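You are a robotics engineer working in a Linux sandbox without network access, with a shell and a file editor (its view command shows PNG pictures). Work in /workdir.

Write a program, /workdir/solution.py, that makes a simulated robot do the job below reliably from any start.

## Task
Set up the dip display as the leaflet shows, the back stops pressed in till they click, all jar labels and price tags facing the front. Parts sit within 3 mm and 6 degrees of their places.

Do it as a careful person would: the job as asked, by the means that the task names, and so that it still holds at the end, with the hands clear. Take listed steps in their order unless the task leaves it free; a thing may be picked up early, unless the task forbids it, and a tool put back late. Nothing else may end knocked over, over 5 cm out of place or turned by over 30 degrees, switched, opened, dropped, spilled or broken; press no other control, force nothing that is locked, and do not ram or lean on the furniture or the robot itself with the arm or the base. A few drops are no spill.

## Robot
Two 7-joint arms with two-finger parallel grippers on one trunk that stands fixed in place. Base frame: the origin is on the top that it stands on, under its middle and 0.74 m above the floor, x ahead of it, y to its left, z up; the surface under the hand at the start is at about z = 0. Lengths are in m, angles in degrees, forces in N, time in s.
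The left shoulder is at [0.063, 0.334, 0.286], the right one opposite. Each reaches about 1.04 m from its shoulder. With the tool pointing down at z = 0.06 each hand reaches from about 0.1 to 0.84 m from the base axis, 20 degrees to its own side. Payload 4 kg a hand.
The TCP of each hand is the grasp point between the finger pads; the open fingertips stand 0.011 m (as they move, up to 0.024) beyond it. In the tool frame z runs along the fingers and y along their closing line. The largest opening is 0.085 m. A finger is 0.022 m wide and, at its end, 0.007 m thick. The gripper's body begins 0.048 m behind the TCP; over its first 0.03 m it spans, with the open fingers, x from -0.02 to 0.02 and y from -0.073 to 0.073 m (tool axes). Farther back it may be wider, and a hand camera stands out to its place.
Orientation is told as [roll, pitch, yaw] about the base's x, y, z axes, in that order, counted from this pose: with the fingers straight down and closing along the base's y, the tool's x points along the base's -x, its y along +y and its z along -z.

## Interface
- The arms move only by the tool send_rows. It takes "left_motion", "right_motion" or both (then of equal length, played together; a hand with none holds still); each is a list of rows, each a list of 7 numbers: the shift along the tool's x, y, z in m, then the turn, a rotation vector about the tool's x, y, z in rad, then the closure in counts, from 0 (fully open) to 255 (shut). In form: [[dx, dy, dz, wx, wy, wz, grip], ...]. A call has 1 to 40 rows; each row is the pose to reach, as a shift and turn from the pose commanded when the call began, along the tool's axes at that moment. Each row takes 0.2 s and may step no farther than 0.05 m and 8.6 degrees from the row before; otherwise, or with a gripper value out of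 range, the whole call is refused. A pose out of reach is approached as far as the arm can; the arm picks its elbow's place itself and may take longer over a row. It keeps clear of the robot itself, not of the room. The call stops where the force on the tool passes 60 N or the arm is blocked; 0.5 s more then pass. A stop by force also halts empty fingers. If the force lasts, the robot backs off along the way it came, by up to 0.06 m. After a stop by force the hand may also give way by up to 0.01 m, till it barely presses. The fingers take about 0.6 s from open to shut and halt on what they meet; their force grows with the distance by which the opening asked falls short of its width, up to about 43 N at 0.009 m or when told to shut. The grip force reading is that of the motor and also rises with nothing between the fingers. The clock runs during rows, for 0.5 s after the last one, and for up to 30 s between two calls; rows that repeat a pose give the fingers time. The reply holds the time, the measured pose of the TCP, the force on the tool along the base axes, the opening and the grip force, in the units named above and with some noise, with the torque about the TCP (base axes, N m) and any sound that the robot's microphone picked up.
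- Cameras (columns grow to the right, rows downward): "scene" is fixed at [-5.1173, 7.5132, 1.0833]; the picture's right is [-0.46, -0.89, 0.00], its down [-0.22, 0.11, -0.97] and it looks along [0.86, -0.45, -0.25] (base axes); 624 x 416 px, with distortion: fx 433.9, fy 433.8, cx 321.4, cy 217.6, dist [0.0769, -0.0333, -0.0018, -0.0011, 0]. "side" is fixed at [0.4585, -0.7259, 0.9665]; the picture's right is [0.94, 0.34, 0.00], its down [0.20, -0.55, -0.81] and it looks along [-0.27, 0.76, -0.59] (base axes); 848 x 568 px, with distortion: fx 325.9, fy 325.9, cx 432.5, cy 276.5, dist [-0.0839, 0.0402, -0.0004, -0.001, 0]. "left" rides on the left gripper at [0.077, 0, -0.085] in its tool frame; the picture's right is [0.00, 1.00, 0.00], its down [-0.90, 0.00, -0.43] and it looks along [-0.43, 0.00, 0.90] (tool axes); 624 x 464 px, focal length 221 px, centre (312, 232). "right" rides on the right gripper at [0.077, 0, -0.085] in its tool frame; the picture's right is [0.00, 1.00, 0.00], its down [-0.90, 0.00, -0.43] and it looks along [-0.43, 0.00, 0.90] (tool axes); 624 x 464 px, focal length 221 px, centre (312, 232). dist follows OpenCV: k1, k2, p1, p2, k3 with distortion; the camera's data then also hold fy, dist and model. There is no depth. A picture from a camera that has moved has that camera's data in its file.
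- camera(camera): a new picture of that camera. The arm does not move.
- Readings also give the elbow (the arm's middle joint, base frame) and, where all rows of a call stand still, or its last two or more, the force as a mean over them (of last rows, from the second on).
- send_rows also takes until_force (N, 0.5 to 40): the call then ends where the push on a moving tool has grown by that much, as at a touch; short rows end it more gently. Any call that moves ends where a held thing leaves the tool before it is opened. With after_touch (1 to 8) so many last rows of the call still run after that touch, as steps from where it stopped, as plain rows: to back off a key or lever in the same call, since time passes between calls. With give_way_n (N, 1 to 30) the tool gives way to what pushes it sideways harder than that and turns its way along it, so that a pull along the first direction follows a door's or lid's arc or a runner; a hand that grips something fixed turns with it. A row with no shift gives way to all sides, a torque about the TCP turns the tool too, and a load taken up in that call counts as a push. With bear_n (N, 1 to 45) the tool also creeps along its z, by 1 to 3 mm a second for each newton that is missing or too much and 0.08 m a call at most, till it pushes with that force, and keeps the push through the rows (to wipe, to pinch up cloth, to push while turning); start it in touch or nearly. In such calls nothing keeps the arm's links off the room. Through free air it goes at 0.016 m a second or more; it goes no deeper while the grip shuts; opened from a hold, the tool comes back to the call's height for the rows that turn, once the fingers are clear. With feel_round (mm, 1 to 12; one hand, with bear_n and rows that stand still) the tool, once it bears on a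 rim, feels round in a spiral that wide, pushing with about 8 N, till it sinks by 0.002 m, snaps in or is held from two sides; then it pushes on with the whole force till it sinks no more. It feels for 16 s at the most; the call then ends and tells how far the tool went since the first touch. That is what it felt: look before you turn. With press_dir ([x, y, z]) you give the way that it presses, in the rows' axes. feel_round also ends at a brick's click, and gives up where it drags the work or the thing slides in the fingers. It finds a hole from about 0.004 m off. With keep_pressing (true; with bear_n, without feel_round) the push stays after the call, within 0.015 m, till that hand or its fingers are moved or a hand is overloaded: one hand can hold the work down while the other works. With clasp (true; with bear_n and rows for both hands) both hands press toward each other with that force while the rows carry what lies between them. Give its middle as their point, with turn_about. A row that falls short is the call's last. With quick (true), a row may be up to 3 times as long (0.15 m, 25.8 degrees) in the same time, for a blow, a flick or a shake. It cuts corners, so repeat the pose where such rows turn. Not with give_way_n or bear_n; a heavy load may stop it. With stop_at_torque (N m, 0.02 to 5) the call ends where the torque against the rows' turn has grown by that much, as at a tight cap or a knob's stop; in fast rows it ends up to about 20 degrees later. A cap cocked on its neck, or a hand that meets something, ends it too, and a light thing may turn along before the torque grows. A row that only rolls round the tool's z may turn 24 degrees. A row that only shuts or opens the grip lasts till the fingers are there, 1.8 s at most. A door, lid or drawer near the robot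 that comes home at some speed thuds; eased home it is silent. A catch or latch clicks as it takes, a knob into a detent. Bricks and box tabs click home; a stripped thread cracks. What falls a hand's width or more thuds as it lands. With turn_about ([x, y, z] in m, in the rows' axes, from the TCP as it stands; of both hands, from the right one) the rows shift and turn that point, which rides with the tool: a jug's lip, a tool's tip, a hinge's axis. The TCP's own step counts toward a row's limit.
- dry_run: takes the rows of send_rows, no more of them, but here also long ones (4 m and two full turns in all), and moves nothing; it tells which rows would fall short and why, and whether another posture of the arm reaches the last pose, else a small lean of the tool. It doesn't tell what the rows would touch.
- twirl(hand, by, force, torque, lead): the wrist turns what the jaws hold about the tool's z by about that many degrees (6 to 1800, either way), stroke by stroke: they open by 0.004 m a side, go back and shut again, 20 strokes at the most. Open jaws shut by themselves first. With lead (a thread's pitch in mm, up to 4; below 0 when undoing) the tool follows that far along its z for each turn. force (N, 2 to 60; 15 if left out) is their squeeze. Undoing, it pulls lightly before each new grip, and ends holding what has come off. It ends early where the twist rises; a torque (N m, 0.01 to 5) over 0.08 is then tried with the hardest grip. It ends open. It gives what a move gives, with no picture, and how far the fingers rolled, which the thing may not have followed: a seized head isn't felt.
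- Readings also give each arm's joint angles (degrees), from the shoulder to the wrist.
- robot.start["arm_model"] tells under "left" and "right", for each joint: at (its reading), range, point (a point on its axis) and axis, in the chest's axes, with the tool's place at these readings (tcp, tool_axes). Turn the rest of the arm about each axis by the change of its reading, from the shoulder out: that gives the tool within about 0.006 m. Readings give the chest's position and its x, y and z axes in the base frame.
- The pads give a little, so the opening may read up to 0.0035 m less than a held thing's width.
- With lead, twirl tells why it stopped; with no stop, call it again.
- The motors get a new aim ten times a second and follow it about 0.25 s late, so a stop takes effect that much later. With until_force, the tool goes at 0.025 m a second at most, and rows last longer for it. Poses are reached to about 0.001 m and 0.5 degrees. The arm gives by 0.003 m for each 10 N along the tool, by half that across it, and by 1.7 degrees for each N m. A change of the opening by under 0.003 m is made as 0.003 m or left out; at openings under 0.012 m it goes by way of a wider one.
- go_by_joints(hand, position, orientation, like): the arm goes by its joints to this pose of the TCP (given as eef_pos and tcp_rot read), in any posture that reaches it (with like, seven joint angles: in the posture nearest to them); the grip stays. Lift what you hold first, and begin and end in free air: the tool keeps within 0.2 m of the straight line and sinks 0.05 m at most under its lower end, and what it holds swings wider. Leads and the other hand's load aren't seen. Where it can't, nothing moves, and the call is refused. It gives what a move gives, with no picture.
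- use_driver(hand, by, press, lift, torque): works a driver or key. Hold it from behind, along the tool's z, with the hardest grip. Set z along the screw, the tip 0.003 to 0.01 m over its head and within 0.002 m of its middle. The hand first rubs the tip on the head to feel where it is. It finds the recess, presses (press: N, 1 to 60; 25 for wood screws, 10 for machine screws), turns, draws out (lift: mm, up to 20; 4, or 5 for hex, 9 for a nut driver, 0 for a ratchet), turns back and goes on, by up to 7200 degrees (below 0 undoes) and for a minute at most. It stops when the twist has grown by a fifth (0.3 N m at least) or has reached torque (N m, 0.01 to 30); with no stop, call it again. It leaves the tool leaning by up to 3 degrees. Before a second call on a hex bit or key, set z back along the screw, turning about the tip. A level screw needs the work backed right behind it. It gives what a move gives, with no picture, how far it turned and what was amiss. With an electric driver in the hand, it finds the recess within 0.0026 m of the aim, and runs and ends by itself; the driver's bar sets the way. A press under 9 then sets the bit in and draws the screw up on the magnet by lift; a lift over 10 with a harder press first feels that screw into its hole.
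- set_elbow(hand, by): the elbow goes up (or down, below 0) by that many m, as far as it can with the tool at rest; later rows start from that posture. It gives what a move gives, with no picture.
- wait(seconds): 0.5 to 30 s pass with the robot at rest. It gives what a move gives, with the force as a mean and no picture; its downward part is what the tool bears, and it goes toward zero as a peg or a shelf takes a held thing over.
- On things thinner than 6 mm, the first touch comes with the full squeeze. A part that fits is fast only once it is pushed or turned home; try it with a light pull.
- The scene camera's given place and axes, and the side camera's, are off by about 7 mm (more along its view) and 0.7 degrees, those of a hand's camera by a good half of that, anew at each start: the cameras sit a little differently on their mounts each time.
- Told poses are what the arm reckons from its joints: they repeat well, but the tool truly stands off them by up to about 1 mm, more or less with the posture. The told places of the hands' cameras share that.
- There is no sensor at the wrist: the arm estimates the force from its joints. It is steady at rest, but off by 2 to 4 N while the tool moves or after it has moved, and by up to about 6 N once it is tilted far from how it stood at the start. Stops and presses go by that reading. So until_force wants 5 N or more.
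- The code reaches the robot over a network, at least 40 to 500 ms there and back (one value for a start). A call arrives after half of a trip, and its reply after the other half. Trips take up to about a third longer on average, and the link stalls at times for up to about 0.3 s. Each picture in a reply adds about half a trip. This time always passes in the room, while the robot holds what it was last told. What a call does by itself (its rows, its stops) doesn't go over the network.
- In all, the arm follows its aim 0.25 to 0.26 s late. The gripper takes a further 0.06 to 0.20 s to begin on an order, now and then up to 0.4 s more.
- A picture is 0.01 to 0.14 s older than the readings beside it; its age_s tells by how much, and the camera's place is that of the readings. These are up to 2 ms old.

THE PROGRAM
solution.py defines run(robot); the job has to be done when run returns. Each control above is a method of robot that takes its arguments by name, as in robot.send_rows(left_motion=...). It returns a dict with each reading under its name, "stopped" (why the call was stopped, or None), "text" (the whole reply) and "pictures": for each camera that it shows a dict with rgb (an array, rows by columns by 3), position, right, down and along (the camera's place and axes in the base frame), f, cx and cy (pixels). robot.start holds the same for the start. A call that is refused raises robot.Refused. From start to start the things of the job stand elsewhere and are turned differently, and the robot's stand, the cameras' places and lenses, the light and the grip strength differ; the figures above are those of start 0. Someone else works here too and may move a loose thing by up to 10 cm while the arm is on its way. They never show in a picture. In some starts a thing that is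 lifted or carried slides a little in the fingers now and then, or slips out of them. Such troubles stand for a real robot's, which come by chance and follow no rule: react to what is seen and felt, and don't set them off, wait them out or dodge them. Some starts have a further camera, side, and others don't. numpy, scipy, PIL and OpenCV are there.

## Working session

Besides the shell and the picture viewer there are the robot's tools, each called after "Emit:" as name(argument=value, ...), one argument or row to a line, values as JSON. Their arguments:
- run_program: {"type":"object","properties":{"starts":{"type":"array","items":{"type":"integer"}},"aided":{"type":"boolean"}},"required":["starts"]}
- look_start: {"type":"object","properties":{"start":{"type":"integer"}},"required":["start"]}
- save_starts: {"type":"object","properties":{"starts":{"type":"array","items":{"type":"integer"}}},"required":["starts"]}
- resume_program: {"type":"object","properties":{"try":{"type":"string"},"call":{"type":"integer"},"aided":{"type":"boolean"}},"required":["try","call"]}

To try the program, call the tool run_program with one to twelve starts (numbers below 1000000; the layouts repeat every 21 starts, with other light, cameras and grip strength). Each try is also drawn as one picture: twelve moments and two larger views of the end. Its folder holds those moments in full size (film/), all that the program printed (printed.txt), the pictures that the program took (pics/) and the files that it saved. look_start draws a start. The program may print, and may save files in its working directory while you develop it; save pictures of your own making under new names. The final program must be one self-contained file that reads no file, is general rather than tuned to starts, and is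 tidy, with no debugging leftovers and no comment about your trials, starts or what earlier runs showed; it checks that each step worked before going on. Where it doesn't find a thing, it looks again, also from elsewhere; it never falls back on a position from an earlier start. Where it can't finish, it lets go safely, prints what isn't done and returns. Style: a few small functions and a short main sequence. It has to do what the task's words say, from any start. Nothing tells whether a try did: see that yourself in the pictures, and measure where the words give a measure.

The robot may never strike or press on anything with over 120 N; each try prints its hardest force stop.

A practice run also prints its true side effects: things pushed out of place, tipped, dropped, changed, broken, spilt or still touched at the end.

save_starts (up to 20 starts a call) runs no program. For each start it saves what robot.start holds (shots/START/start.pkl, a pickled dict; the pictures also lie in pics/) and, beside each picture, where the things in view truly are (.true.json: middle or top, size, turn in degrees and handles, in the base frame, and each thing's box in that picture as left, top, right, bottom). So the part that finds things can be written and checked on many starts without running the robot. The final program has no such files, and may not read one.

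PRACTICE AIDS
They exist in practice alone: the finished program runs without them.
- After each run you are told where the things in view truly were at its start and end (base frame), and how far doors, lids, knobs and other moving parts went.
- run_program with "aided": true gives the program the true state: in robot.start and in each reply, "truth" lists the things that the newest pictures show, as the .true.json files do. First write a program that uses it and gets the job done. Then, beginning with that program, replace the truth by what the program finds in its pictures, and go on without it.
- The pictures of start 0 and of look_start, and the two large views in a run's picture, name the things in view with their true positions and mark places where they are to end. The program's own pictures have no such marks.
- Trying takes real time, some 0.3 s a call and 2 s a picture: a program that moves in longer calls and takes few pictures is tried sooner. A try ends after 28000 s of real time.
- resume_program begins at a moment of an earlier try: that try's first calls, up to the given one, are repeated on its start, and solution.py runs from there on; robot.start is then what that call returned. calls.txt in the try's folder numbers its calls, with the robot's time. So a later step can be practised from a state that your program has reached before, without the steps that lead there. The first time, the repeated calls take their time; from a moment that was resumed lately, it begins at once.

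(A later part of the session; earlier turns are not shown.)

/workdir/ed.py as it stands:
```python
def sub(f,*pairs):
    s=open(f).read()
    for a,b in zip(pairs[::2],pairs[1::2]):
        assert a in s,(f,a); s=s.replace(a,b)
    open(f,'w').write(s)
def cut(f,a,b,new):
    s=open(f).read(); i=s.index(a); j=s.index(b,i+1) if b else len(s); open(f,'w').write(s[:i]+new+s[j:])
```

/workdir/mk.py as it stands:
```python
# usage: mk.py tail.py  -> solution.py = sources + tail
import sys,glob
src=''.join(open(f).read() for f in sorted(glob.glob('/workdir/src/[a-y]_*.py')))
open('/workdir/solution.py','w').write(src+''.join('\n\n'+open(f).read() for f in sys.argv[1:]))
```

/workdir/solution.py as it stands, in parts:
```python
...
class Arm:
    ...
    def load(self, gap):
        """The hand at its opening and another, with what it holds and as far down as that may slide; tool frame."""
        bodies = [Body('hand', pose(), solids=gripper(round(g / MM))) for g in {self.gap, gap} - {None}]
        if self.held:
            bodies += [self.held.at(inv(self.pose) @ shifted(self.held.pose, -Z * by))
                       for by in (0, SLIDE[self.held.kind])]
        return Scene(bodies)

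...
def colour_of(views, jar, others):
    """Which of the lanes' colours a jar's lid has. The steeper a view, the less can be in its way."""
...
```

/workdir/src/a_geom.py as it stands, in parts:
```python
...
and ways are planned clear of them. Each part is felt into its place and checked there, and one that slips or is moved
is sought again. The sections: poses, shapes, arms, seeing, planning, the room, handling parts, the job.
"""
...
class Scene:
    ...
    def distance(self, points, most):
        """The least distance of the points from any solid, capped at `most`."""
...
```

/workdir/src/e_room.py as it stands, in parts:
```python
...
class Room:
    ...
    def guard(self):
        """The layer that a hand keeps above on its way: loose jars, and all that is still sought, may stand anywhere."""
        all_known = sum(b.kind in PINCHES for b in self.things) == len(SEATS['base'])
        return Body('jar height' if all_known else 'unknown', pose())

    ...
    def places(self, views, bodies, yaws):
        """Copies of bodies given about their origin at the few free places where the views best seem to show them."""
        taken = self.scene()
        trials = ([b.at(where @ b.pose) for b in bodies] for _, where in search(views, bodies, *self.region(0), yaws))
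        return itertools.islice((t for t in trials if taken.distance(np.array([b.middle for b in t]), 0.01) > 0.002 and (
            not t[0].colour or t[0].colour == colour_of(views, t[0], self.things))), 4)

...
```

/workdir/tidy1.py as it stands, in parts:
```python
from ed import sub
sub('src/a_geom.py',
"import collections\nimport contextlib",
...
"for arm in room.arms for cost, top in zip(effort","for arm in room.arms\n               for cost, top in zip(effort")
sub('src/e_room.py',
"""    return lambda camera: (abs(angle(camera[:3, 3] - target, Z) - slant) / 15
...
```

```bash
cd /workdir && python - <<'EOF'
from ed import sub
sub('src/e_room.py',
"The layer that a hand keeps above on its way: loose jars, and all that is still sought, may stand anywhere.",
"The layer that a hand keeps above on its way: loose jars, and all that is still sought, may be anywhere.",
"""        return itertools.islice((t for t in trials if taken.distance(np.array([b.middle for b in t]), 0.01) > 0.002 and (
            not t[0].colour or t[0].colour == colour_of(views, t[0], self.things))), 4)""",
"""        free = (t for t in trials if taken.distance(np.array([b.middle for b in t]), 0.01) > 0.002)
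        return itertools.islice((t for t in free
                                 if not t[0].colour or t[0].colour == colour_of(views, t[0], self.things)), 4)""")
sub('src/a_geom.py',"is sought again. The sections: poses, shapes, arms, seeing, planning, the room, handling parts, the job.","is sought again.")
EOF
python mk.py && awk 'length>120{print FILENAME":"FNR":"$0}' solution.py; OMP_NUM_THREADS=1 timeout 500 python t79.py 041_start263 | tail -8; sed -n 1299,1540p solution.py; ls shots | head -30
```

```text
ta84/19s # ---------------------------------------------------------------- the room

YAWS = range(-48, 49, 6)


def from_above(target, earlier=(), slant=0):
    """Rates a camera pose: it should see a point at this slant from above, and not as the earlier views did."""
    def dislike(camera):
        sight = camera[:3, 3] - target
        novelty = min((angle(sight, v.pose[:3, 3] - target) for v in earlier), default=0)
        return abs(angle(sight, Z) - slant) / 15 - novelty / 15

    return dislike


def along(target, direction):
    """Rates a camera pose: it should lie in this direction from a point."""
    return lambda camera: angle(camera[:3, 3] - target, direction) / 10


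class Room:
    """The robot and what it knows of the things round it."""

    def __init__(self, robot):
        self.robot, self.arms = robot, [Arm(robot, name) for name in ('left', 'right')]
        self.frame = [Body('trunk', pose())] + [Body('column', pose(arm.shoulder)) for arm in self.arms]
        self.things = [Body('table', pose(X * 0.24)), Body('backdrop', pose(X * 0.24))]
        self.banned, self.missing = set(), []

    def one(self, kind):
        return next(b for b in self.things if b.kind == kind)

    def region(self, margin):
        """The low and the high corner of the table's free top, less a margin."""
        corners = apply(self.one('table').pose, [(-0.3, -0.645, 0), (0.32, 0.645, 0)])[:, :2]
        return corners[0] + margin, corners[1] - margin

    def others(self, bodies):
        return [b for b in self.things if b not in bodies]

    def group(self, body):
        """A body's holder with all that stands in it."""
        holder = body.holder or body
        return [holder] + [b for b in self.things if b.holder is holder]

    def scene(self, *without):
        return Scene(self.others(without) + self.frame)

    def other(self, arm):
        return self.arms[1 - self.arms.index(arm)]

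    def holder_at(self, seat):
        holders = (b for b in self.things if b.kind in SEATS)
        return next((b for b in holders if Scene([b]).distance(seat[None, :3, 3], 0.01) < MM), None)

    def free_seats(self, part):
        seats = [self.one(holder).pose @ s.pose for holder in SEATS for s in SEATS[holder] if s.kind == part.kind]
        return [s for s in seats if all(apart(s, b.pose)[0] > 0.02 for b in self.things if b.kind == part.kind)]

    def free_spots(self, part):
        """A few places on the table with much room round them."""
        low, high = self.region(0.1)
        spots = grid_over(np.maximum(low, (0.16, -0.44)), np.minimum(high, 0.44), 0.04).reshape(-1, 3)
        scene, best = self.scene(part, self.one('table')), []
        spaces = np.array([scene.distance(np.array([spot + Z * z for z in (0.005, 0.06)]), 0.11) for spot in spots])
        for k in np.argsort(np.abs(spots[:, 1]) / 10 - spaces):
            if spaces[k] > 0.05 and all(np.linalg.norm(spots[k] - other) > 0.1 for other in best):
                best.append(spots[k])
        return best[:3]

    def guard(self):
        """The layer that a hand keeps above on its way: loose jars, and all that is still sought, may be anywhere."""
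        all_known = sum(b.kind in PINCHES for b in self.things) == len(SEATS['base'])
        return Body('jar height' if all_known else 'unknown', pose())

    def go(self, arm, tool, gap=None):
        """Bring a hand to a pose and opening, with the other hand out of the way unless it holds something out."""
        other = self.other(arm)
        for mover, *goal in [(other, other.rest, WIDEST)] * (not other.idle and not other.held) + [(arm, tool, gap)]:
            mover.travel(*goal, self.others([mover.held]), self.guard(), self.frame + self.other(mover).bodies())

    def look(self, arm):
        picture = self.robot.camera(camera=arm.name)['pictures'][arm.name]
        return View(picture, arm, self.frame + arm.bodies()[:1] + self.other(arm).bodies())

    def peek(self, target, far, dislike, arms=None):
        """Take a picture of a point from a good place."""
        scene = Scene(self.things + self.frame + [self.guard()])
        options = [viewpoint(arm, target, far, scene, dislike) for arm in arms or self.arms]
        _, arm, tool = min(options, key=lambda o: o[0] + o[1].idle)
        if tool is None:
            raise Trouble('found no place to look from')
        self.go(arm, tool, WIDEST)
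        return self.look(arm)

    def sweep(self, radius, bearings):
        """Pictures of the whole top from high above."""
        views = []
        for arm, bearing in itertools.product(self.arms, bearings):
            self.go(arm, arm.unchart([bearing * np.sign(arm.shoulder[1]), radius, 0.38, 0, 0, 0]), WIDEST)
            views.append(self.look(arm))
        return views

    def places(self, views, bodies, yaws):
        """Copies of bodies given about their origin at the few free places where the views best seem to show them."""
        taken = self.scene()
        trials = ([b.at(where @ b.pose) for b in bodies] for _, where in search(views, bodies, *self.region(0), yaws))
        free = (t for t in trials if taken.distance(np.array([b.middle for b in t]), 0.01) > 0.002)
        return itertools.islice((t for t in free
                                 if not t[0].colour or t[0].colour == colour_of(views, t[0], self.things)), 4)

    def discover(self, views, bodies, yaws, most=3):
        """Add bodies to the things where the views show them; look from elsewhere if they don't."""
        for radius in (0.22, 0.4, None):
            best = 0.4, None
            for trial in self.places(views, bodies, yaws):
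                clearest = sorted(views, key=lambda v: -clarity(v, trial, self.things))[:most]
                share, count = fit(clearest, trial, self.things, spreads((8, 8, 0), (0, 0, 4)), (7, 4, 2, 2))
                best = max(best, (share * count / (count + 20), trial), key=lambda option: option[0])
                if best[0] > 0.6:
                    break
            if found := best[1]:
                for part in found[1:]:
                    part.holder = found[0]
                self.things += found
                return found[0]
            if radius:
                views += self.sweep(radius, (-50, -10, 30, 70))
        raise Trouble(f'cannot find the {bodies[0]}')

    def survey(self):
        """Find the base, calibrate the hand cameras on it, then find all the parts."""
        self.go(self.arms[0], self.arms[0].rest)
        views = self.sweep(0.3, (65, 15, -35))
        for arm in self.arms:
            white_balance(arm, [v for v in views if v.arm is arm])
        base = self.discover(views, [Body('base', pose())], YAWS, most=1)
        self.one('table').pose = self.one('backdrop').pose = base.pose
        for arm in self.arms[::-1]:
            own = []
            for _ in range(4):
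                own.append(self.peek(base.pose[:3, 3], 0.28,
                                     lambda camera: angle(camera[:3, 3] - base.pose[:3, 3], Z) / 20
                                     - min((apart(camera, v.pose)[1] for v in own), default=0) / 15, [arm]))
            views += own
            if calibrate(arm, [v for v in views if v.arm is arm], base, [self.one('table')]) < 0.6:
                raise Trouble(f'the {arm.name} camera does not make out the base')
        self.one('table').pose = self.one('backdrop').pose = base.pose
        for holder in ('rack', 'board'):
            self.discover(views, [Body(holder, pose())] + SEATS[holder], YAWS)
        for colour in list(LANES) * 2:
            self.discover(views, [Body('jar', pose(), colour)], [0])

    def review(self, view, also=None):
        """Check that the loose jars near a view still stand where they did, and note what it shows of their labels."""
        for jar in self.things:
            if jar.kind == 'jar' and (jar is also or not jar.holder) and apart(view.pose, jar.pose)[0] < 0.36:
                trial, others = jar.at(jar.pose), self.others([jar])
                share, count = fit([view], [trial], others, spreads((3, 3, 0), 0), (7, 4, 2))
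                if count > 25 and (share < 0.3 or apart(trial.pose, jar.pose)[0] > 0.006):
                    raise Lost(jar, 'has been moved')
                if count > 25 and share > 0.55:
                    jar.label += label_profile(view, trial, others)

    def resting(self, views, part, spot):
        """The part as it has most likely come to rest near a spot, or None."""
        def rated(trial):
            share, count = fit_resting(views, trial, self.others([self.one('backdrop')]))
            in_slot = any(apart(seat, trial.pose)[0] < 0.012 for seat in seats)
            return count * (share - 0.4) * (in_slot or abs(tops.clearance(Scene([trial]), pose())) < 0.006), trial

        tops = Scene([b for b in self.things if b.holder or b.kind in ('table', *SEATS)])
        seats = sorted(self.free_seats(part), key=lambda seat: apart(seat, part.pose)[0])
        maps = [stray_patch(view, part, self.things) for view in views]
        middle = patch_middle(views, maps, spot[:2] - 0.08, spot[:2] + 0.08)
        trials = [*map(part.at, seats), *askew(part.at(seats[0])), *lying_flat(views, maps, part, spot)]
        trials += () if middle is None else outlines(views, maps, part, middle)
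        worth, best = 10, None
        while (better := max(map(rated, trials), key=lambda option: option[0], default=(0, None)))[0] > worth:
            worth, best = better[0] + 10, better[1]
            trials = shaken(best)
        return best

    def which_way(self, views, part):
        """The outline of a tag or of a fallen fence leaves open which way round it is: take a closer look."""
        def closer(targets, far, directions):
            for target, direction in itertools.product(targets, directions):
                with contextlib.suppress(Trouble):
                    yield self.peek(target, far, along(target, direction))

        face = part.pose[:3, 0] * (1 if part.pose[2, 0] > 0 else -1)
        if part.kind == 'tag':
            return by_label([*views, *closer([part.middle], 0.22, (face, -face))], part)
        if part.kind == 'fence' and abs(part.pose[2, 2]) < 0.9:
            ends = apply(part.pose, [(0, y, 0.017) for y in (-0.104, 0.104)])
            return by_chamfers([*closer(ends, 0.18, [face])] or views, part)
        return part.moved(0, 180 * face) if part.kind == 'fence' and part.pose[2, 2] < 0 else part

    def find(self, part):
        """Look for a part from several sides round the place where it was last, then everywhere."""
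        aim = part.middle * [1, 1, 0]
        views, region = [self.peek(aim, 0.36, from_above(aim))], (aim[:2] - 0.2, aim[:2] + 0.2)
        for radius in (0.3, 0.22, 0.4, None):
            middle = patch_middle(views, [stray_patch(view, part, self.things) for view in views], *region)
            aim, close = aim if middle is None else middle, []
            for _ in range(3):
                close.append(self.peek(aim, 0.26, from_above(aim, close, 30)))
            if found := self.resting(close, part, aim):
                found = self.which_way(close, found)
                if (found.kind != 'jar' and found.upright
                        and any(apart(s, found.pose)[0] < 0.003 for s in self.free_seats(found))):
                    found.holder = self.holder_at(found.pose)
                return self.things.append(found)
            if radius:
                views, region = self.sweep(radius, (-35, 15, 65)), self.region(0)
        raise Trouble(f'cannot find the {part}')

    def forget(self, thing):
        """Count a part, or a holder with all in it, as missing."""
        if thing in self.things:
            self.missing.append(self.group(thing) if thing.kind in SEATS else [thing])
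            self.things = self.others(self.missing[-1])

    def refind(self):
        """Find again all that is missing."""
        while self.missing:
            thing, *_ = group = self.missing[0]
            if thing.kind in SEATS:
                view = self.peek(thing.middle, 0.3, from_above(thing.middle))
                self.discover([view], [b.at(inv(thing.pose) @ b.pose) for b in group], YAWS)
            else:
                self.find(thing)
            self.missing.pop(0)

    def place_backdrop(self):
        """The cartons and the leaflet count as standing close behind the base, but not where a loose part is."""
        backdrop, parts = self.one('backdrop'), Scene([b for b in self.things if b.kind in PINCHES])
        backdrop.pose = self.one('table').pose
        while parts.clearance(Scene([backdrop]), pose(), MM) < 0:
            backdrop.pose = shifted(backdrop.pose, X * 0.005)


0
1
10
11
12
13
14
15
16
17
18
19
2
3
4
5
6
7
8
9
```

Emit:
run_program(
  starts=[271,272,273,274,275,276,277,278,279,280,281,282],
  aided=false,
)

```text
start 271: the program ran to its end; ended at 1382 s after 921 calls; force stops 0; side effects: none; picture: runs/042_start271/film.png
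truly, at the start (base frame, m): lane divider middle [0.37, 0.487, 0.034], turned -120.0 degrees; lane divider middle [0.352, 0.456, 0.034], turned -120.0 degrees; lane divider middle [0.334, 0.424, 0.034], turned -120.0 degrees; lane divider middle [0.316, 0.393, 0.034], turned -120.0 degrees; front fence middle [0.389, 0.518, 0.023], turned -30.0 degrees; red price tag middle [0.107, -0.025, 0.026], turned -91.0 degrees; red bean curd jar middle [0.335, -0.095, 0.037], turned -130.0 degrees; red bean curd jar middle [0.487, -0.201, 0.037], turned -16.0 degrees; yellow price tag middle [0.105, -0.1, 0.026], turned -91.0 degrees; yellow sesame dip jar middle [0.383, -0.203, 0.037], turned -71.0 degrees; yellow sesame dip jar middle [0.451, 0.101, 0.037], turned -82.0 degrees; green price tag middle [0.104, -0.175, 0.026], turned -91.0 degrees; green chive dip jar middle [0.269, 0.003, 0.037], turned -70.0 degrees; green chive dip jar middle [0.429, -0.003, 0.037], turned -105.0 degrees; offer flag middle [0.167, -0.228, 0.083], turned -1.0 degrees; back stop middle [0.172, -0.026, 0.037], turned -91.0 degrees
truly, at the end (base frame, m): lane divider middle [0.29, 0.234, 0.034], turned -90.0 degrees; lane divider middle [0.29, 0.302, 0.034], turned -90.0 degrees; lane divider middle [0.29, 0.166, 0.034], turned -90.0 degrees; lane divider middle [0.29, 0.098, 0.034], turned -90.0 degrees; front fence middle [0.203, 0.2, 0.023], turned -90.0 degrees; red price tag middle [0.176, 0.268, 0.026], turned -90.0 degrees; red bean curd jar middle [0.293, 0.267, 0.057], turned -90.0 degrees; red bean curd jar middle [0.235, 0.269, 0.057], turned -90.0 degrees; yellow price tag middle [0.176, 0.2, 0.026], turned -90.0 degrees; yellow sesame dip jar middle [0.235, 0.201,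 0.057], turned -90.0 degrees; yellow sesame dip jar middle [0.292, 0.2, 0.057], turned -89.0 degrees; green price tag middle [0.176, 0.132, 0.026], turned -90.0 degrees; green chive dip jar middle [0.292, 0.132, 0.057], turned -90.0 degrees; green chive dip jar middle [0.235, 0.133, 0.057], turned -91.0 degrees; offer flag middle [0.37, 0.2, 0.084], turned -90.0 degrees; back stop middle [0.337, 0.268, 0.039], turned -90.0 degrees
Mishap: the green tag has slipped out of the fingers

start 272: the program ran to its end; ended at 1405 s after 932 calls; force stops 0; side effects: none; picture: runs/042_start272/film.png
truly, at the start (base frame, m): lane divider middle [0.188, 0.031, 0.034], turned -79.0 degrees; lane divider middle [0.195, -0.004, 0.034], turned -79.0 degrees; lane divider middle [0.202, -0.039, 0.034], turned -79.0 degrees; lane divider middle [0.209, -0.075, 0.034], turned -79.0 degrees; front fence middle [0.181, 0.067, 0.023], turned 11.0 degrees; red price tag middle [0.094, -0.478, 0.026], turned -88.0 degrees; red bean curd jar middle [0.285, -0.545, 0.037], turned -130.0 degrees; red bean curd jar middle [0.388, -0.674, 0.037], turned -52.0 degrees; yellow price tag middle [0.096, -0.553, 0.026], turned -88.0 degrees; yellow sesame dip jar middle [0.263, -0.634, 0.037], turned -53.0 degrees; yellow sesame dip jar middle [0.412, -0.436, 0.037], turned -80.0 degrees; green price tag middle [0.098, -0.628, 0.026], turned -88.0 degrees; green chive dip jar middle [0.327, -0.433, 0.037], turned -30.0 degrees; green chive dip jar middle [0.402, -0.555, 0.037], turned -144.0 degrees; offer flag middle [0.165, -0.677, 0.083], turned 2.0 degrees; back stop middle [0.158, -0.476, 0.037], turned -88.0 degrees
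truly, at the end (base frame, m): lane divider middle [0.24, -0.148, 0.034], turned -90.0 degrees; lane divider middle [0.24, -0.216, 0.034], turned -90.0 degrees; lane divider middle [0.24, -0.284, 0.034], turned -90.0 degrees; lane divider middle [0.24, -0.352, 0.034], turned -90.0 degrees; front fence middle [0.153, -0.251, 0.023], turned -90.0 degrees; red price tag middle [0.126, -0.182, 0.026], turned -90.0 degrees; red bean curd jar middle [0.242, -0.182, 0.057], turned -90.0 degrees; red bean curd jar middle [0.184, -0.182, 0.057], turned -89.0 degrees; yellow price tag middle [0.126, -0.25, 0.026], turned -90.0 degrees; yellow sesame dip jar middle [0.184, -0.25, 0.057], turned -90.0 degrees; yellow sesame dip jar middle [0.241, -0.25, 0.057], turned -90.0 degrees; green price tag middle [0.126, -0.318, 0.026], turned -90.0 degrees; green chive dip jar middle [0.241, -0.317, 0.057], turned -90.0 degrees; green chive dip jar middle [0.184, -0.318, 0.057], turned -90.0 degrees; offer flag middle [0.32, -0.25, 0.084], turned -90.0 degrees; back stop middle [0.287, -0.25, 0.039], turned -90.0 degrees

start 273: the program ran to its end; ended at 1314 s after 759 calls; force stops 0; side effects: none; picture: runs/042_start273/film.png
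truly, at the start (base frame, m): lane divider middle [0.273, 0.416, 0.034], turned -84.0 degrees; lane divider middle [0.277, 0.38, 0.034], turned -84.0 degrees; lane divider middle [0.281, 0.344, 0.034], turned -84.0 degrees; lane divider middle [0.285, 0.309, 0.034], turned -84.0 degrees; front fence middle [0.269, 0.452, 0.023], turned 6.0 degrees; red price tag middle [0.149, -0.103, 0.026], turned -82.0 degrees; red bean curd jar middle [0.335, -0.195, 0.037], turned -130.0 degrees; red bean curd jar middle [0.423, -0.296, 0.037], turned -21.0 degrees; yellow price tag middle [0.159, -0.177, 0.026], turned -82.0 degrees; yellow sesame dip jar middle [0.334, -0.302, 0.037], turned -65.0 degrees; yellow sesame dip jar middle [0.433, -0.038, 0.037], turned -123.0 degrees; green price tag middle [0.17, -0.251, 0.026], turned -82.0 degrees; green chive dip jar middle [0.337, -0.103, 0.037], turned -31.0 degrees; green chive dip jar middle [0.431, -0.199, 0.037], turned -116.0 degrees; offer flag middle [0.241, -0.293, 0.083], turned 8.0 degrees; back stop middle [0.214, -0.094, 0.037], turned -82.0 degrees
truly, at the end (base frame, m): lane divider middle [0.29, 0.202, 0.034], turned -90.0 degrees; lane divider middle [0.29, 0.066, 0.034], turned -90.0 degrees; lane divider middle [0.29, -0.002, 0.034], turned -90.0 degrees; lane divider middle [0.29, 0.134, 0.034], turned -90.0 degrees; front fence middle [0.203, 0.1, 0.023], turned -90.0 degrees; red price tag middle [0.176, 0.168, 0.026], turned -90.0 degrees; red bean curd jar middle [0.292, 0.167, 0.057], turned -91.0 degrees; red bean curd jar middle [0.236, 0.168, 0.057], turned -90.0 degrees; yellow price tag middle [0.176, 0.1, 0.026], turned -90.0 degrees; yellow sesame dip jar middle [0.235, 0.099, 0.057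], turned -91.0 degrees; yellow sesame dip jar middle [0.292, 0.099, 0.057], turned -89.0 degrees; green price tag middle [0.176, 0.032, 0.026], turned -90.0 degrees; green chive dip jar middle [0.291, 0.031, 0.057], turned -89.0 degrees; green chive dip jar middle [0.236, 0.031, 0.057], turned -91.0 degrees; offer flag middle [0.37, 0.1, 0.084], turned -90.0 degrees; back stop middle [0.337, 0.168, 0.039], turned -90.0 degrees

start 274: the program ran to its end; ended at 1590 s after 990 calls; force stops 0; side effects: none; picture: runs/042_start274/film.png
truly, at the start (base frame, m): lane divider middle [0.192, 0.061, 0.034], turned -63.0 degrees; lane divider middle [0.208, 0.029, 0.034], turned -63.0 degrees; lane divider middle [0.225, -0.003, 0.034], turned -63.0 degrees; lane divider middle [0.242, -0.035, 0.034], turned -63.0 degrees; front fence middle [0.175, 0.093, 0.023], turned 27.0 degrees; red price tag middle [0.068, -0.484, 0.026], turned -83.0 degrees; red bean curd jar middle [0.285, -0.545, 0.037], turned -130.0 degrees; red bean curd jar middle [0.437, -0.655, 0.037], turned -21.0 degrees; yellow price tag middle [0.078, -0.559, 0.026], turned -83.0 degrees; yellow sesame dip jar middle [0.268, -0.642, 0.037], turned -74.0 degrees; yellow sesame dip jar middle [0.389, -0.426, 0.037], turned -88.0 degrees; green price tag middle [0.088, -0.633, 0.026], turned -83.0 degrees; green chive dip jar middle [0.258, -0.45, 0.037], turned -31.0 degrees; green chive dip jar middle [0.44, -0.558, 0.037], turned -126.0 degrees; offer flag middle [0.159, -0.675, 0.083], turned 7.0 degrees; back stop middle [0.133, -0.476, 0.037], turned -83.0 degrees
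truly, at the end (base frame, m): lane divider middle [0.24, -0.148, 0.034], turned -90.0 degrees; lane divider middle [0.24, -0.216, 0.034], turned -90.0 degrees; lane divider middle [0.24, -0.284, 0.034], turned -90.0 degrees; lane divider middle [0.24, -0.352, 0.034], turned -90.0 degrees; front fence middle [0.153, -0.25, 0.023], turned -90.0 degrees; red price tag middle [0.126, -0.182, 0.026], turned -90.0 degrees; red bean curd jar middle [0.242, -0.182, 0.057], turned -88.0 degrees; red bean curd jar middle [0.185, -0.182, 0.057], turned -89.0 degrees; yellow price tag middle [0.126, -0.25, 0.026], turned -90.0 degrees; yellow sesame dip jar middle [0.184, -0.251, 0.057], turned -92.0 degrees; yellow sesame dip jar middle [0.242, -0.251, 0.057], turned -91.0 degrees; green price tag middle [0.126, -0.318, 0.026], turned -90.0 degrees; green chive dip jar middle [0.242, -0.319, 0.057], turned -91.0 degrees; green chive dip jar middle [0.184, -0.319, 0.057], turned -89.0 degrees; offer flag middle [0.32, -0.25, 0.084], turned -90.0 degrees; back stop middle [0.287, -0.25, 0.039], turned -90.0 degrees

start 275: the program ran to its end; ended at 1138 s after 798 calls; force stops 0; side effects: none; picture: runs/042_start275/film.png
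truly, at the start (base frame, m): lane divider middle [0.347, 0.484, 0.034], turned -100.0 degrees; lane divider middle [0.341, 0.448, 0.034], turned -100.0 degrees; lane divider middle [0.335, 0.413, 0.034], turned -100.0 degrees; lane divider middle [0.328, 0.377, 0.034], turned -100.0 degrees; front fence middle [0.353, 0.519, 0.023], turned -10.0 degrees; red price tag middle [0.178, -0.034, 0.026], turned -111.0 degrees; red bean curd jar middle [0.335, -0.095, 0.037], turned -130.0 degrees; red bean curd jar middle [0.432, -0.223, 0.037], turned -30.0 degrees; yellow price tag middle [0.151, -0.104, 0.026], turned -111.0 degrees; yellow sesame dip jar middle [0.339, -0.218, 0.037], turned -75.0 degrees; yellow sesame dip jar middle [0.43, 0.008, 0.037], turned -107.0 degrees; green price tag middle [0.124, -0.173, 0.026], turned -111.0 degrees; green chive dip jar middle [0.335, -0.01, 0.037], turned -35.0 degrees; green chive dip jar middle [0.485, -0.085, 0.037], turned -147.0 degrees; offer flag middle [0.166, -0.245, 0.083], turned -21.0 degrees; back stop middle [0.239, -0.057, 0.037], turned -111.0 degrees
truly, at the end (base frame, m): lane divider middle [0.29, 0.234, 0.034], turned -90.0 degrees; lane divider middle [0.29, 0.302, 0.034], turned -90.0 degrees; lane divider middle [0.29, 0.166, 0.034], turned -90.0 degrees; lane divider middle [0.29, 0.098, 0.034], turned -90.0 degrees; front fence middle [0.203, 0.199, 0.023], turned -90.0 degrees; red price tag middle [0.176, 0.268, 0.026], turned -90.0 degrees; red bean curd jar middle [0.293, 0.267, 0.057], turned -89.0 degrees; red bean curd jar middle [0.235, 0.268, 0.057], turned -89.0 degrees; yellow price tag middle [0.176, 0.2, 0.026], turned -90.0 degrees; yellow sesame dip jar middle [0.234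, 0.2, 0.057], turned -90.0 degrees; yellow sesame dip jar middle [0.292, 0.199, 0.057], turned -91.0 degrees; green price tag middle [0.176, 0.132, 0.026], turned -91.0 degrees; green chive dip jar middle [0.292, 0.13, 0.057], turned -88.0 degrees; green chive dip jar middle [0.235, 0.132, 0.057], turned -91.0 degrees; offer flag middle [0.37, 0.2, 0.084], turned -90.0 degrees; back stop middle [0.337, 0.268, 0.039], turned -90.0 degrees
Mishap: the label of the green jar is turned by 3 degrees

start 276: the program ran to its end; ended at 1056 s after 782 calls; force stops 0; side effects: none; picture: runs/042_start276/film.png
truly, at the start (base frame, m): lane divider middle [0.187, 0.523, 0.034], turned -91.0 degrees; lane divider middle [0.186, 0.487, 0.034], turned -91.0 degrees; lane divider middle [0.186, 0.451, 0.034], turned -91.0 degrees; lane divider middle [0.185, 0.415, 0.034], turned -91.0 degrees; front fence middle [0.188, 0.559, 0.023], turned -1.0 degrees; red bean curd jar middle [0.335, -0.095, 0.037], turned -130.0 degrees; red bean curd jar middle [0.492, -0.192, 0.037], turned -49.0 degrees; yellow price tag middle [0.149, -0.128, 0.026], turned -83.0 degrees; yellow sesame dip jar middle [0.339, -0.229, 0.037], turned -32.0 degrees; yellow sesame dip jar middle [0.42, -0.01, 0.037], turned -105.0 degrees; green price tag middle [0.158, -0.203, 0.026], turned -83.0 degrees; green chive dip jar middle [0.326, -0.008, 0.037], turned -33.0 degrees; green chive dip jar middle [0.42, -0.095, 0.037], turned -130.0 degrees; offer flag middle [0.229, -0.246, 0.083], turned 7.0 degrees; back stop middle [0.205, -0.046, 0.037], turned -83.0 degrees; back stop middle [0.214, -0.121, 0.037], turned -83.0 degrees
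truly, at the end (base frame, m): lane divider middle [0.29, 0.302, 0.034], turned -90.0 degrees; lane divider middle [0.29, 0.234, 0.034], turned -90.0 degrees; lane divider middle [0.29, 0.166, 0.034], turned -90.0 degrees; lane divider middle [0.29, 0.098, 0.034], turned -90.0 degrees; front fence middle [0.203, 0.199, 0.023], turned -90.0 degrees; red price tag middle [0.176, 0.268, 0.026], turned -90.0 degrees; red bean curd jar middle [0.292, 0.268, 0.057], turned -90.0 degrees; red bean curd jar middle [0.235, 0.269, 0.057], turned -89.0 degrees; yellow price tag middle [0.176, 0.2, 0.026], turned -90.0 degrees; yellow sesame dip jar middle [0.234, 0.2, 0.057], turned -90.0 degrees; yellow sesame dip jar middle [0.292, 0.199, 0.057], turned -91.0 degrees; green price tag middle [0.176, 0.132, 0.026], turned -90.0 degrees; green chive dip jar middle [0.292, 0.133, 0.057], turned -91.0 degrees; green chive dip jar middle [0.235, 0.132, 0.057], turned -90.0 degrees; offer flag middle [0.37, 0.2, 0.084], turned -90.0 degrees; back stop middle [0.337, 0.268, 0.039], turned -90.0 degrees
Mishap: the yellow jar has been moved

start 277: the program ran to its end; ended at 1056 s after 774 calls; force stops 0; side effects: none; picture: runs/042_start277/film.png
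truly, at the start (base frame, m): lane divider middle [0.281, 0.505, 0.034], turned -65.0 degrees; lane divider middle [0.296, 0.472, 0.034], turned -65.0 degrees; lane divider middle [0.311, 0.44, 0.034], turned -65.0 degrees; lane divider middle [0.326, 0.407, 0.034], turned -65.0 degrees; front fence middle [0.265, 0.538, 0.023], turned 25.0 degrees; red bean curd jar middle [0.25, -0.03, 0.037], turned -116.0 degrees; red bean curd jar middle [0.422, -0.22, 0.037], turned -61.0 degrees; yellow sesame dip jar middle [0.343, -0.166, 0.037], turned -91.0 degrees; yellow sesame dip jar middle [0.457, 0.065, 0.037], turned 110.0 degrees; green chive dip jar middle [0.335, -0.01, 0.037], turned -35.0 degrees; green chive dip jar middle [0.43, -0.096, 0.037], turned -145.0 degrees; offer flag middle [0.15, -0.206, 0.083], turned -1.0 degrees; back stop middle [0.154, -0.005, 0.037], turned -91.0 degrees; back stop middle [0.152, -0.08, 0.037], turned -91.0 degrees; back stop middle [0.151, -0.155, 0.037], turned -91.0 degrees; shelf fittings carton middle [0.655, 0.64, 0.065], turned -88.0 degrees
truly, at the end (base frame, m): lane divider middle [0.29, 0.302, 0.034], turned -90.0 degrees; lane divider middle [0.29, 0.166, 0.034], turned -90.0 degrees; lane divider middle [0.29, 0.098, 0.034], turned -90.0 degrees; lane divider middle [0.29, 0.234, 0.034], turned -90.0 degrees; front fence middle [0.203, 0.2, 0.023], turned -90.0 degrees; red price tag middle [0.176, 0.268, 0.026], turned -90.0 degrees; red bean curd jar middle [0.292, 0.268, 0.057], turned -91.0 degrees; red bean curd jar middle [0.236, 0.268, 0.057], turned -90.0 degrees; yellow price tag middle [0.176, 0.2, 0.026], turned -90.0 degrees; yellow sesame dip jar middle [0.236, 0.201, 0.057], turned -88.0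 degrees; yellow sesame dip jar middle [0.293, 0.2, 0.057], turned -91.0 degrees; green price tag middle [0.176, 0.132, 0.026], turned -90.0 degrees; green chive dip jar middle [0.291, 0.132, 0.057], turned -90.0 degrees; green chive dip jar middle [0.235, 0.133, 0.057], turned -90.0 degrees; offer flag middle [0.37, 0.2, 0.084], turned -90.0 degrees; back stop middle [0.337, 0.268, 0.039], turned -90.0 degrees

start 278: the program ran to its end; ended at 1238 s after 767 calls; force stops 0; side effects: none; picture: runs/042_start278/film.png
truly, at the start (base frame, m): lane divider middle [0.241, 0.549, 0.034], turned -80.0 degrees; lane divider middle [0.248, 0.514, 0.034], turned -80.0 degrees; lane divider middle [0.254, 0.478, 0.034], turned -80.0 degrees; lane divider middle [0.26, 0.443, 0.034], turned -80.0 degrees; front fence middle [0.235, 0.585, 0.023], turned 10.0 degrees; red price tag middle [0.126, 0.047, 0.026], turned -100.0 degrees; red bean curd jar middle [0.285, -0.045, 0.037], turned -130.0 degrees; red bean curd jar middle [0.388, -0.138, 0.037], turned -55.0 degrees; yellow price tag middle [0.114, -0.027, 0.026], turned -100.0 degrees; yellow sesame dip jar middle [0.293, -0.142, 0.037], turned -62.0 degrees; yellow sesame dip jar middle [0.387, 0.115, 0.037], turned -131.0 degrees; green price tag middle [0.101, -0.101, 0.026], turned -100.0 degrees; green chive dip jar middle [0.288, 0.048, 0.037], turned -16.0 degrees; green chive dip jar middle [0.417, -0.029, 0.037], turned -99.0 degrees; offer flag middle [0.156, -0.163, 0.083], turned -10.0 degrees; back stop middle [0.19, 0.035, 0.037], turned -100.0 degrees
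truly, at the end (base frame, m): lane divider middle [0.24, 0.216, 0.034], turned -90.0 degrees; lane divider middle [0.24, 0.352, 0.034], turned -90.0 degrees; lane divider middle [0.24, 0.284, 0.034], turned -90.0 degrees; lane divider middle [0.24, 0.148, 0.034], turned -90.0 degrees; front fence middle [0.153, 0.25, 0.023], turned -90.0 degrees; red price tag middle [0.126, 0.318, 0.026], turned -90.0 degrees; red bean curd jar middle [0.242, 0.318, 0.057], turned -90.0 degrees; red bean curd jar middle [0.184, 0.318, 0.057], turned -89.0 degrees; yellow price tag middle [0.126, 0.25, 0.026], turned -90.0 degrees; yellow sesame dip jar middle [0.185, 0.25, 0.057], turned -89.0 degrees; yellow sesame dip jar middle [0.242, 0.25, 0.057], turned -91.0 degrees; green price tag middle [0.126, 0.182, 0.026], turned -90.0 degrees; green chive dip jar middle [0.243, 0.182, 0.057], turned -90.0 degrees; green chive dip jar middle [0.185, 0.183, 0.057], turned -89.0 degrees; offer flag middle [0.32, 0.25, 0.084], turned -90.0 degrees; back stop middle [0.287, 0.318, 0.039], turned -90.0 degrees
Mishap: the green jar has been moved

start 279: the program ran to its end; ended at 1133 s after 817 calls; force stops 0; side effects: none; picture: runs/042_start279/film.png
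truly, at the start (base frame, m): lane divider middle [0.341, 0.531, 0.034], turned -101.0 degrees; lane divider middle [0.334, 0.495, 0.034], turned -101.0 degrees; lane divider middle [0.327, 0.46, 0.034], turned -101.0 degrees; lane divider middle [0.321, 0.425, 0.034], turned -101.0 degrees; front fence middle [0.348, 0.566, 0.023], turned -11.0 degrees; red price tag middle [0.176, 0.014, 0.026], turned -108.0 degrees; red bean curd jar middle [0.335, -0.095, 0.037], turned -130.0 degrees; red bean curd jar middle [0.47, -0.203, 0.037], turned -23.0 degrees; yellow price tag middle [0.152, -0.057, 0.026], turned -108.0 degrees; yellow sesame dip jar middle [0.335, -0.203, 0.037], turned -73.0 degrees; yellow sesame dip jar middle [0.43, 0.012, 0.037], turned -105.0 degrees; green price tag middle [0.129, -0.128, 0.026], turned -108.0 degrees; green chive dip jar middle [0.334, -0.006, 0.037], turned -35.0 degrees; green chive dip jar middle [0.508, -0.076, 0.037], turned -115.0 degrees; offer flag middle [0.174, -0.197, 0.083], turned -18.0 degrees; back stop middle [0.238, -0.006, 0.037], turned -108.0 degrees
truly, at the end (base frame, m): lane divider middle [0.29, 0.166, 0.034], turned -90.0 degrees; lane divider middle [0.29, 0.234, 0.034], turned -90.0 degrees; lane divider middle [0.29, 0.302, 0.034], turned -90.0 degrees; lane divider middle [0.29, 0.098, 0.034], turned -90.0 degrees; front fence middle [0.203, 0.2, 0.023], turned -90.0 degrees; red price tag middle [0.176, 0.268, 0.026], turned -90.0 degrees; red bean curd jar middle [0.292, 0.267, 0.057], turned -93.0 degrees; red bean curd jar middle [0.235, 0.268, 0.057], turned -90.0 degrees; yellow price tag middle [0.176, 0.2, 0.026], turned -90.0 degrees; yellow sesame dip jar middle [0.235, 0.2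, 0.057], turned -90.0 degrees; yellow sesame dip jar middle [0.292, 0.199, 0.057], turned -91.0 degrees; green price tag middle [0.176, 0.132, 0.026], turned -90.0 degrees; green chive dip jar middle [0.292, 0.132, 0.057], turned -89.0 degrees; green chive dip jar middle [0.235, 0.132, 0.057], turned -92.0 degrees; offer flag middle [0.37, 0.2, 0.084], turned -90.0 degrees; back stop middle [0.337, 0.268, 0.039], turned -90.0 degrees
Mishap: the fingers missed the green jar
Mishap: the label of the green jar is turned by 3 degrees

start 280: the program ran to its end; ended at 2101 s after 1203 calls; force stops 0; side effects: none; picture: runs/042_start280/film.png
truly, at the start (base frame, m): red bean curd jar middle [0.335, -0.395, 0.037], turned -130.0 degrees; red bean curd jar middle [0.501, -0.439, 0.037], turned -10.0 degrees; yellow sesame dip jar middle [0.345, -0.492, 0.037], turned -63.0 degrees; yellow sesame dip jar middle [0.445, -0.303, 0.037], turned -115.0 degrees; green chive dip jar middle [0.337, -0.3, 0.037], turned -25.0 degrees; green chive dip jar middle [0.42, -0.395, 0.037], turned -130.0 degrees; offer flag middle [0.236, -0.551, 0.083], turned -4.0 degrees; back stop middle [0.249, -0.351, 0.037], turned -94.0 degrees; back stop middle [0.244, -0.426, 0.037], turned -94.0 degrees; back stop middle [0.239, -0.5, 0.037], turned -94.0 degrees; leaflet middle [0.638, -0.141, 0.133], turned -91.0 degrees; tag holder middle [0.214, -0.433, 0.009], turned -94.0 degrees; hotpot dips carton middle [0.665, -0.535, 0.045], turned -92.0 degrees; shelf fittings carton middle [0.655, 0.34, 0.065], turned -88.0 degrees
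truly, at the end (base frame, m): lane divider middle [0.29, 0.002, 0.034], turned -90.0 degrees; lane divider middle [0.29, -0.066, 0.034], turned -90.0 degrees; lane divider middle [0.29, -0.134, 0.034], turned -90.0 degrees; lane divider middle [0.29, -0.202, 0.034], turned -90.0 degrees; front fence middle [0.203, -0.1, 0.023], turned -90.0 degrees; red price tag middle [0.176, -0.032, 0.026], turned -90.0 degrees; red bean curd jar middle [0.293, -0.031, 0.057], turned -88.0 degrees; red bean curd jar middle [0.235, -0.032, 0.057], turned -91.0 degrees; yellow price tag middle [0.176, -0.1, 0.026], turned -90.0 degrees; yellow sesame dip jar middle [0.235, -0.1, 0.057], turned -91.0 degrees; yellow sesame dip jar middle [0.292, -0.1, 0.057], turned -90.0 degrees; green price tag middle [0.176, -0.168, 0.026], turned -90.0 degrees; green chive dip jar middle [0.292, -0.168, 0.057], turned -91.0 degrees; green chive dip jar middle [0.236, -0.168, 0.057], turned -90.0 degrees; offer flag middle [0.37, -0.1, 0.084], turned -90.0 degrees; back stop middle [0.337, -0.1, 0.039], turned -90.0 degrees
Mishap: the label of the green jar is turned by 5 degrees
Mishap: the red jar has slipped out of the fingers
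Mishap: the red jar has slipped out of the fingers
Mishap: the yellow tag has slipped out of the fingers
Mishap: the yellow tag has slipped out of the fingers

start 281: the program ran to its end; ended at 1181 s after 749 calls; force stops 0; side effects: none; picture: runs/042_start281/film.png
truly, at the start (base frame, m): lane divider middle [0.247, 0.537, 0.034], turned -76.0 degrees; lane divider middle [0.256, 0.503, 0.034], turned -76.0 degrees; lane divider middle [0.265, 0.468, 0.034], turned -76.0 degrees; lane divider middle [0.273, 0.433, 0.034], turned -76.0 degrees; front fence middle [0.239, 0.572, 0.023], turned 14.0 degrees; red price tag middle [0.101, -0.054, 0.026], turned -71.0 degrees; red bean curd jar middle [0.338, -0.097, 0.037], turned -179.0 degrees; red bean curd jar middle [0.458, -0.188, 0.037], turned -15.0 degrees; yellow price tag middle [0.126, -0.125, 0.026], turned -71.0 degrees; yellow sesame dip jar middle [0.348, -0.207, 0.037], turned -66.0 degrees; yellow sesame dip jar middle [0.427, 0.01, 0.037], turned -106.0 degrees; green price tag middle [0.15, -0.196, 0.026], turned -71.0 degrees; green chive dip jar middle [0.325, -0.018, 0.037], turned -23.0 degrees; green chive dip jar middle [0.49, -0.078, 0.037], turned -140.0 degrees; offer flag middle [0.229, -0.223, 0.083], turned 19.0 degrees; back stop middle [0.162, -0.033, 0.037], turned -71.0 degrees
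truly, at the end (base frame, m): lane divider middle [0.29, 0.302, 0.034], turned -90.0 degrees; lane divider middle [0.29, 0.234, 0.034], turned -90.0 degrees; lane divider middle [0.29, 0.166, 0.034], turned -90.0 degrees; lane divider middle [0.29, 0.098, 0.034], turned -90.0 degrees; front fence middle [0.203, 0.2, 0.023], turned -90.0 degrees; red price tag middle [0.176, 0.268, 0.026], turned -90.0 degrees; red bean curd jar middle [0.292, 0.268, 0.057], turned -87.0 degrees; red bean curd jar middle [0.235, 0.268, 0.057], turned -89.0 degrees; yellow price tag middle [0.176, 0.2, 0.026], turned -90.0 degrees; yellow sesame dip jar middle [0.235, 0.201, 0.057], turned -91.0 degrees; yellow sesame dip jar middle [0.293, 0.2, 0.057], turned -90.0 degrees; green price tag middle [0.176, 0.132, 0.026], turned -90.0 degrees; green chive dip jar middle [0.292, 0.132, 0.057], turned -90.0 degrees; green chive dip jar middle [0.235, 0.133, 0.057], turned -90.0 degrees; offer flag middle [0.37, 0.2, 0.084], turned -90.0 degrees; back stop middle [0.337, 0.268, 0.039], turned -90.0 degrees

start 282: the program ran to its end; ended at 1305 s after 842 calls; force stops 0; side effects: none; picture: runs/042_start282/film.png
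truly, at the start (base frame, m): lane divider middle [0.318, 0.537, 0.034], turned -96.0 degrees; lane divider middle [0.314, 0.502, 0.034], turned -96.0 degrees; lane divider middle [0.311, 0.466, 0.034], turned -96.0 degrees; lane divider middle [0.307, 0.43, 0.034], turned -96.0 degrees; front fence middle [0.321, 0.573, 0.023], turned -6.0 degrees; red bean curd jar middle [0.244, -0.087, 0.037], turned -151.0 degrees; red bean curd jar middle [0.425, -0.195, 0.037], turned -3.0 degrees; yellow price tag middle [0.088, -0.067, 0.026], turned -87.0 degrees; yellow sesame dip jar middle [0.325, -0.213, 0.037], turned -80.0 degrees; yellow sesame dip jar middle [0.424, -0.002, 0.037], turned -114.0 degrees; green price tag middle [0.092, -0.142, 0.026], turned -87.0 degrees; green chive dip jar middle [0.238, 0.008, 0.037], turned -6.0 degrees; green chive dip jar middle [0.404, -0.114, 0.037], turned -114.0 degrees; offer flag middle [0.16, -0.189, 0.083], turned 3.0 degrees; back stop middle [0.148, 0.012, 0.037], turned -87.0 degrees; back stop middle [0.152, -0.063, 0.037], turned -87.0 degrees
truly, at the end (base frame, m): lane divider middle [0.29, 0.234, 0.034], turned -90.0 degrees; lane divider middle [0.29, 0.302, 0.034], turned -90.0 degrees; lane divider middle [0.29, 0.166, 0.034], turned -90.0 degrees; lane divider middle [0.29, 0.098, 0.034], turned -90.0 degrees; front fence middle [0.203, 0.199, 0.023], turned -90.0 degrees; red price tag middle [0.176, 0.268, 0.026], turned -90.0 degrees; red bean curd jar middle [0.292, 0.268, 0.057], turned -89.0 degrees; red bean curd jar middle [0.235, 0.269, 0.057], turned -90.0 degrees; yellow price tag middle [0.176, 0.2, 0.026], turned -90.0 degrees; yellow sesame dip jar middle [0.236, 0.201, 0.057],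 turned -89.0 degrees; yellow sesame dip jar middle [0.292, 0.201, 0.057], turned -92.0 degrees; green price tag middle [0.176, 0.132, 0.026], turned -90.0 degrees; green chive dip jar middle [0.292, 0.132, 0.057], turned -91.0 degrees; green chive dip jar middle [0.236, 0.132, 0.057], turned -91.0 degrees; offer flag middle [0.37, 0.2, 0.084], turned -90.0 degrees; back stop middle [0.337, 0.2, 0.039], turned -90.0 degrees
Mishap: the yellow jar is 2 mm out of place
Mishap: the label of the yellow jar is turned by 3 degrees
Mishap: the label of the yellow jar is turned by 3 degrees
```

```bash
cd /workdir; ls runs/042_start271; ls runs/042_start271/film | head -20; head -5 runs/042_start271/calls.txt; for s in $(seq 271 282); do d=runs/042_start$s; echo "$s snap:$(grep -ci 'snap\|click' $d/calls.txt) thud:$(grep -ci thud $d/calls.txt) pics:$(ls $d/pics/*.png | wc -l)"; done; ls runs/042_start271/pics | tail -4
```

```text
calls.txt
film
film.png
pics
printed.txt
solution.py
00_0s.png
01_36s.png
02_91s.png
03_154s.png
04_228s.png
05_316s.png
06_481s.png
07_661s.png
08_818s.png
09_957s.png
10_1189s.png
11_1382s.png
1 0.3 s dry_run
2 1.4 s send_rows
3 6.0 s send_rows
4 10.7 s send_rows
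5 11.8 s send_rows
271 snap:0 thud:0 pics:116
272 snap:0 thud:0 pics:110
273 snap:0 thud:0 pics:90
274 snap:0 thud:0 pics:119
275 snap:0 thud:0 pics:95
276 snap:0 thud:0 pics:97
277 snap:0 thud:0 pics:90
278 snap:0 thud:0 pics:91
279 snap:0 thud:0 pics:100
280 snap:0 thud:0 pics:157
281 snap:0 thud:0 pics:90
282 snap:0 thud:0 pics:98
961_left.json
961_left.png
976_left.json
976_left.png
```

View /workdir/runs/042_start280/film.png

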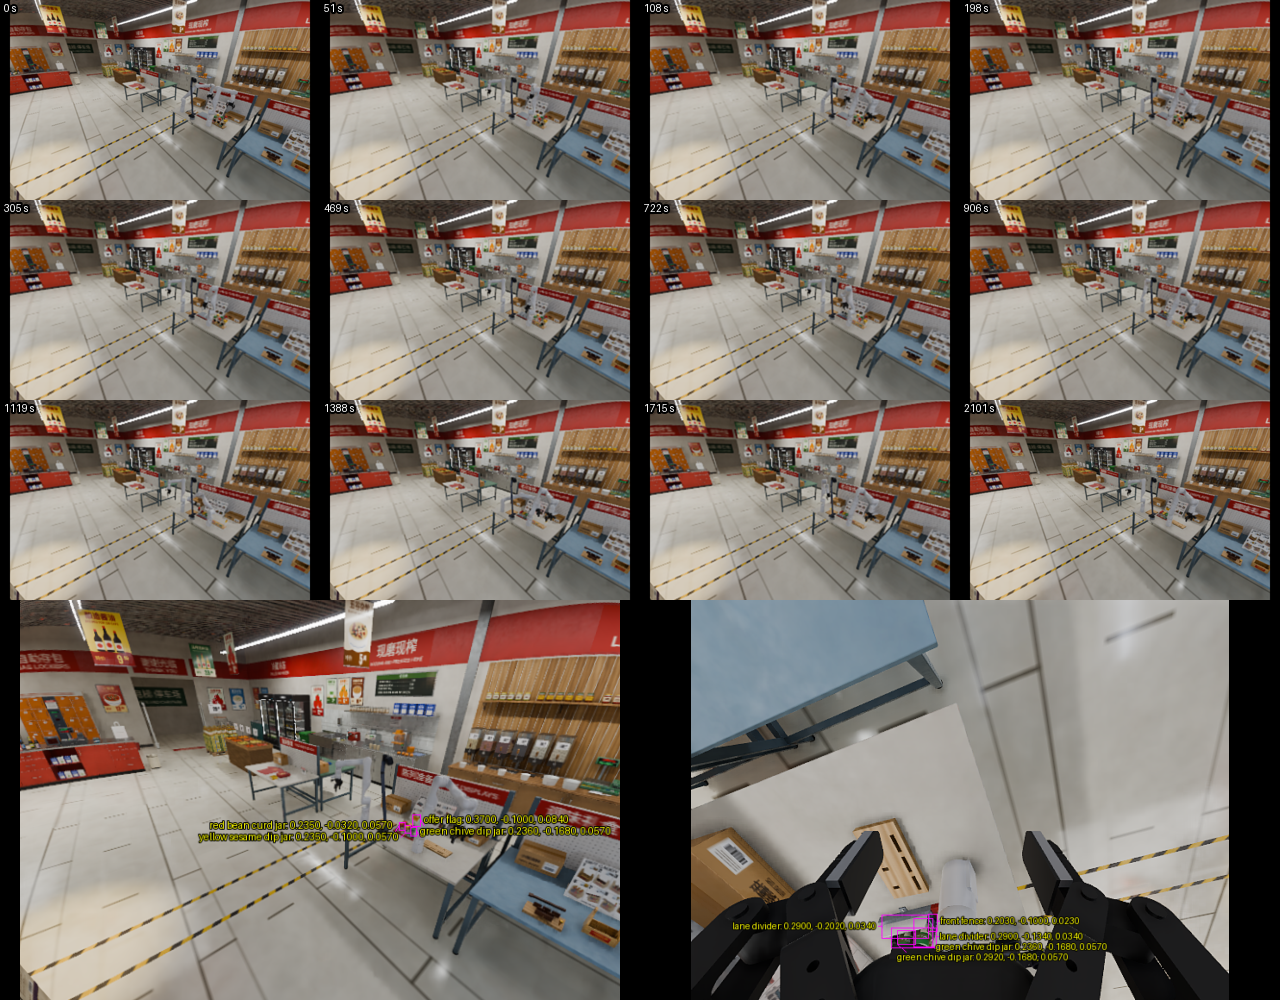

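```bash
cd /workdir && python - <<'EOF'
import glob,os,json,cv2,numpy as np
bases={271:(.29,.2),272:(.24,-.25),273:(.29,.1),274:(.24,-.25),275:(.29,.2),276:(.29,.2),277:(.29,.2),278:(.24,.25),279:(.29,.2),280:(.29,-.1),281:(.29,.2),282:(.29,.2)}
t=[]
for s,b in bases.items():
    f=max(glob.glob(f'runs/042_start{s}/pics/*.png'),key=lambda p:int(os.path.basename(p).split('_')[0]))
    j=json.load(open(f[:-4]+'.json')); im=cv2.imread(f)
    d=np.array([*b,.04])-j['position']; z=d@j['along']
    u,v=j['cx']+j['f']*(d@j['right'])/z, j['cy']+j['f']*(d@j['down'])/z
    c=cv2.getRectSubPix(im,(290,290),(float(u),float(v))); c=cv2.resize(c,(440,440),interpolation=cv2.INTER_CUBIC)
    cv2.putText(c,str(s),(5,22),0,.7,(255,0,255),2); t.append(c)
cv2.imwrite('end042.png',np.vstack([np.hstack(t[i:i+4]) for i in (0,4,8)]))
EOF
cmp solution.py runs/042_start271/solution.py && echo same
```

```text
same
```

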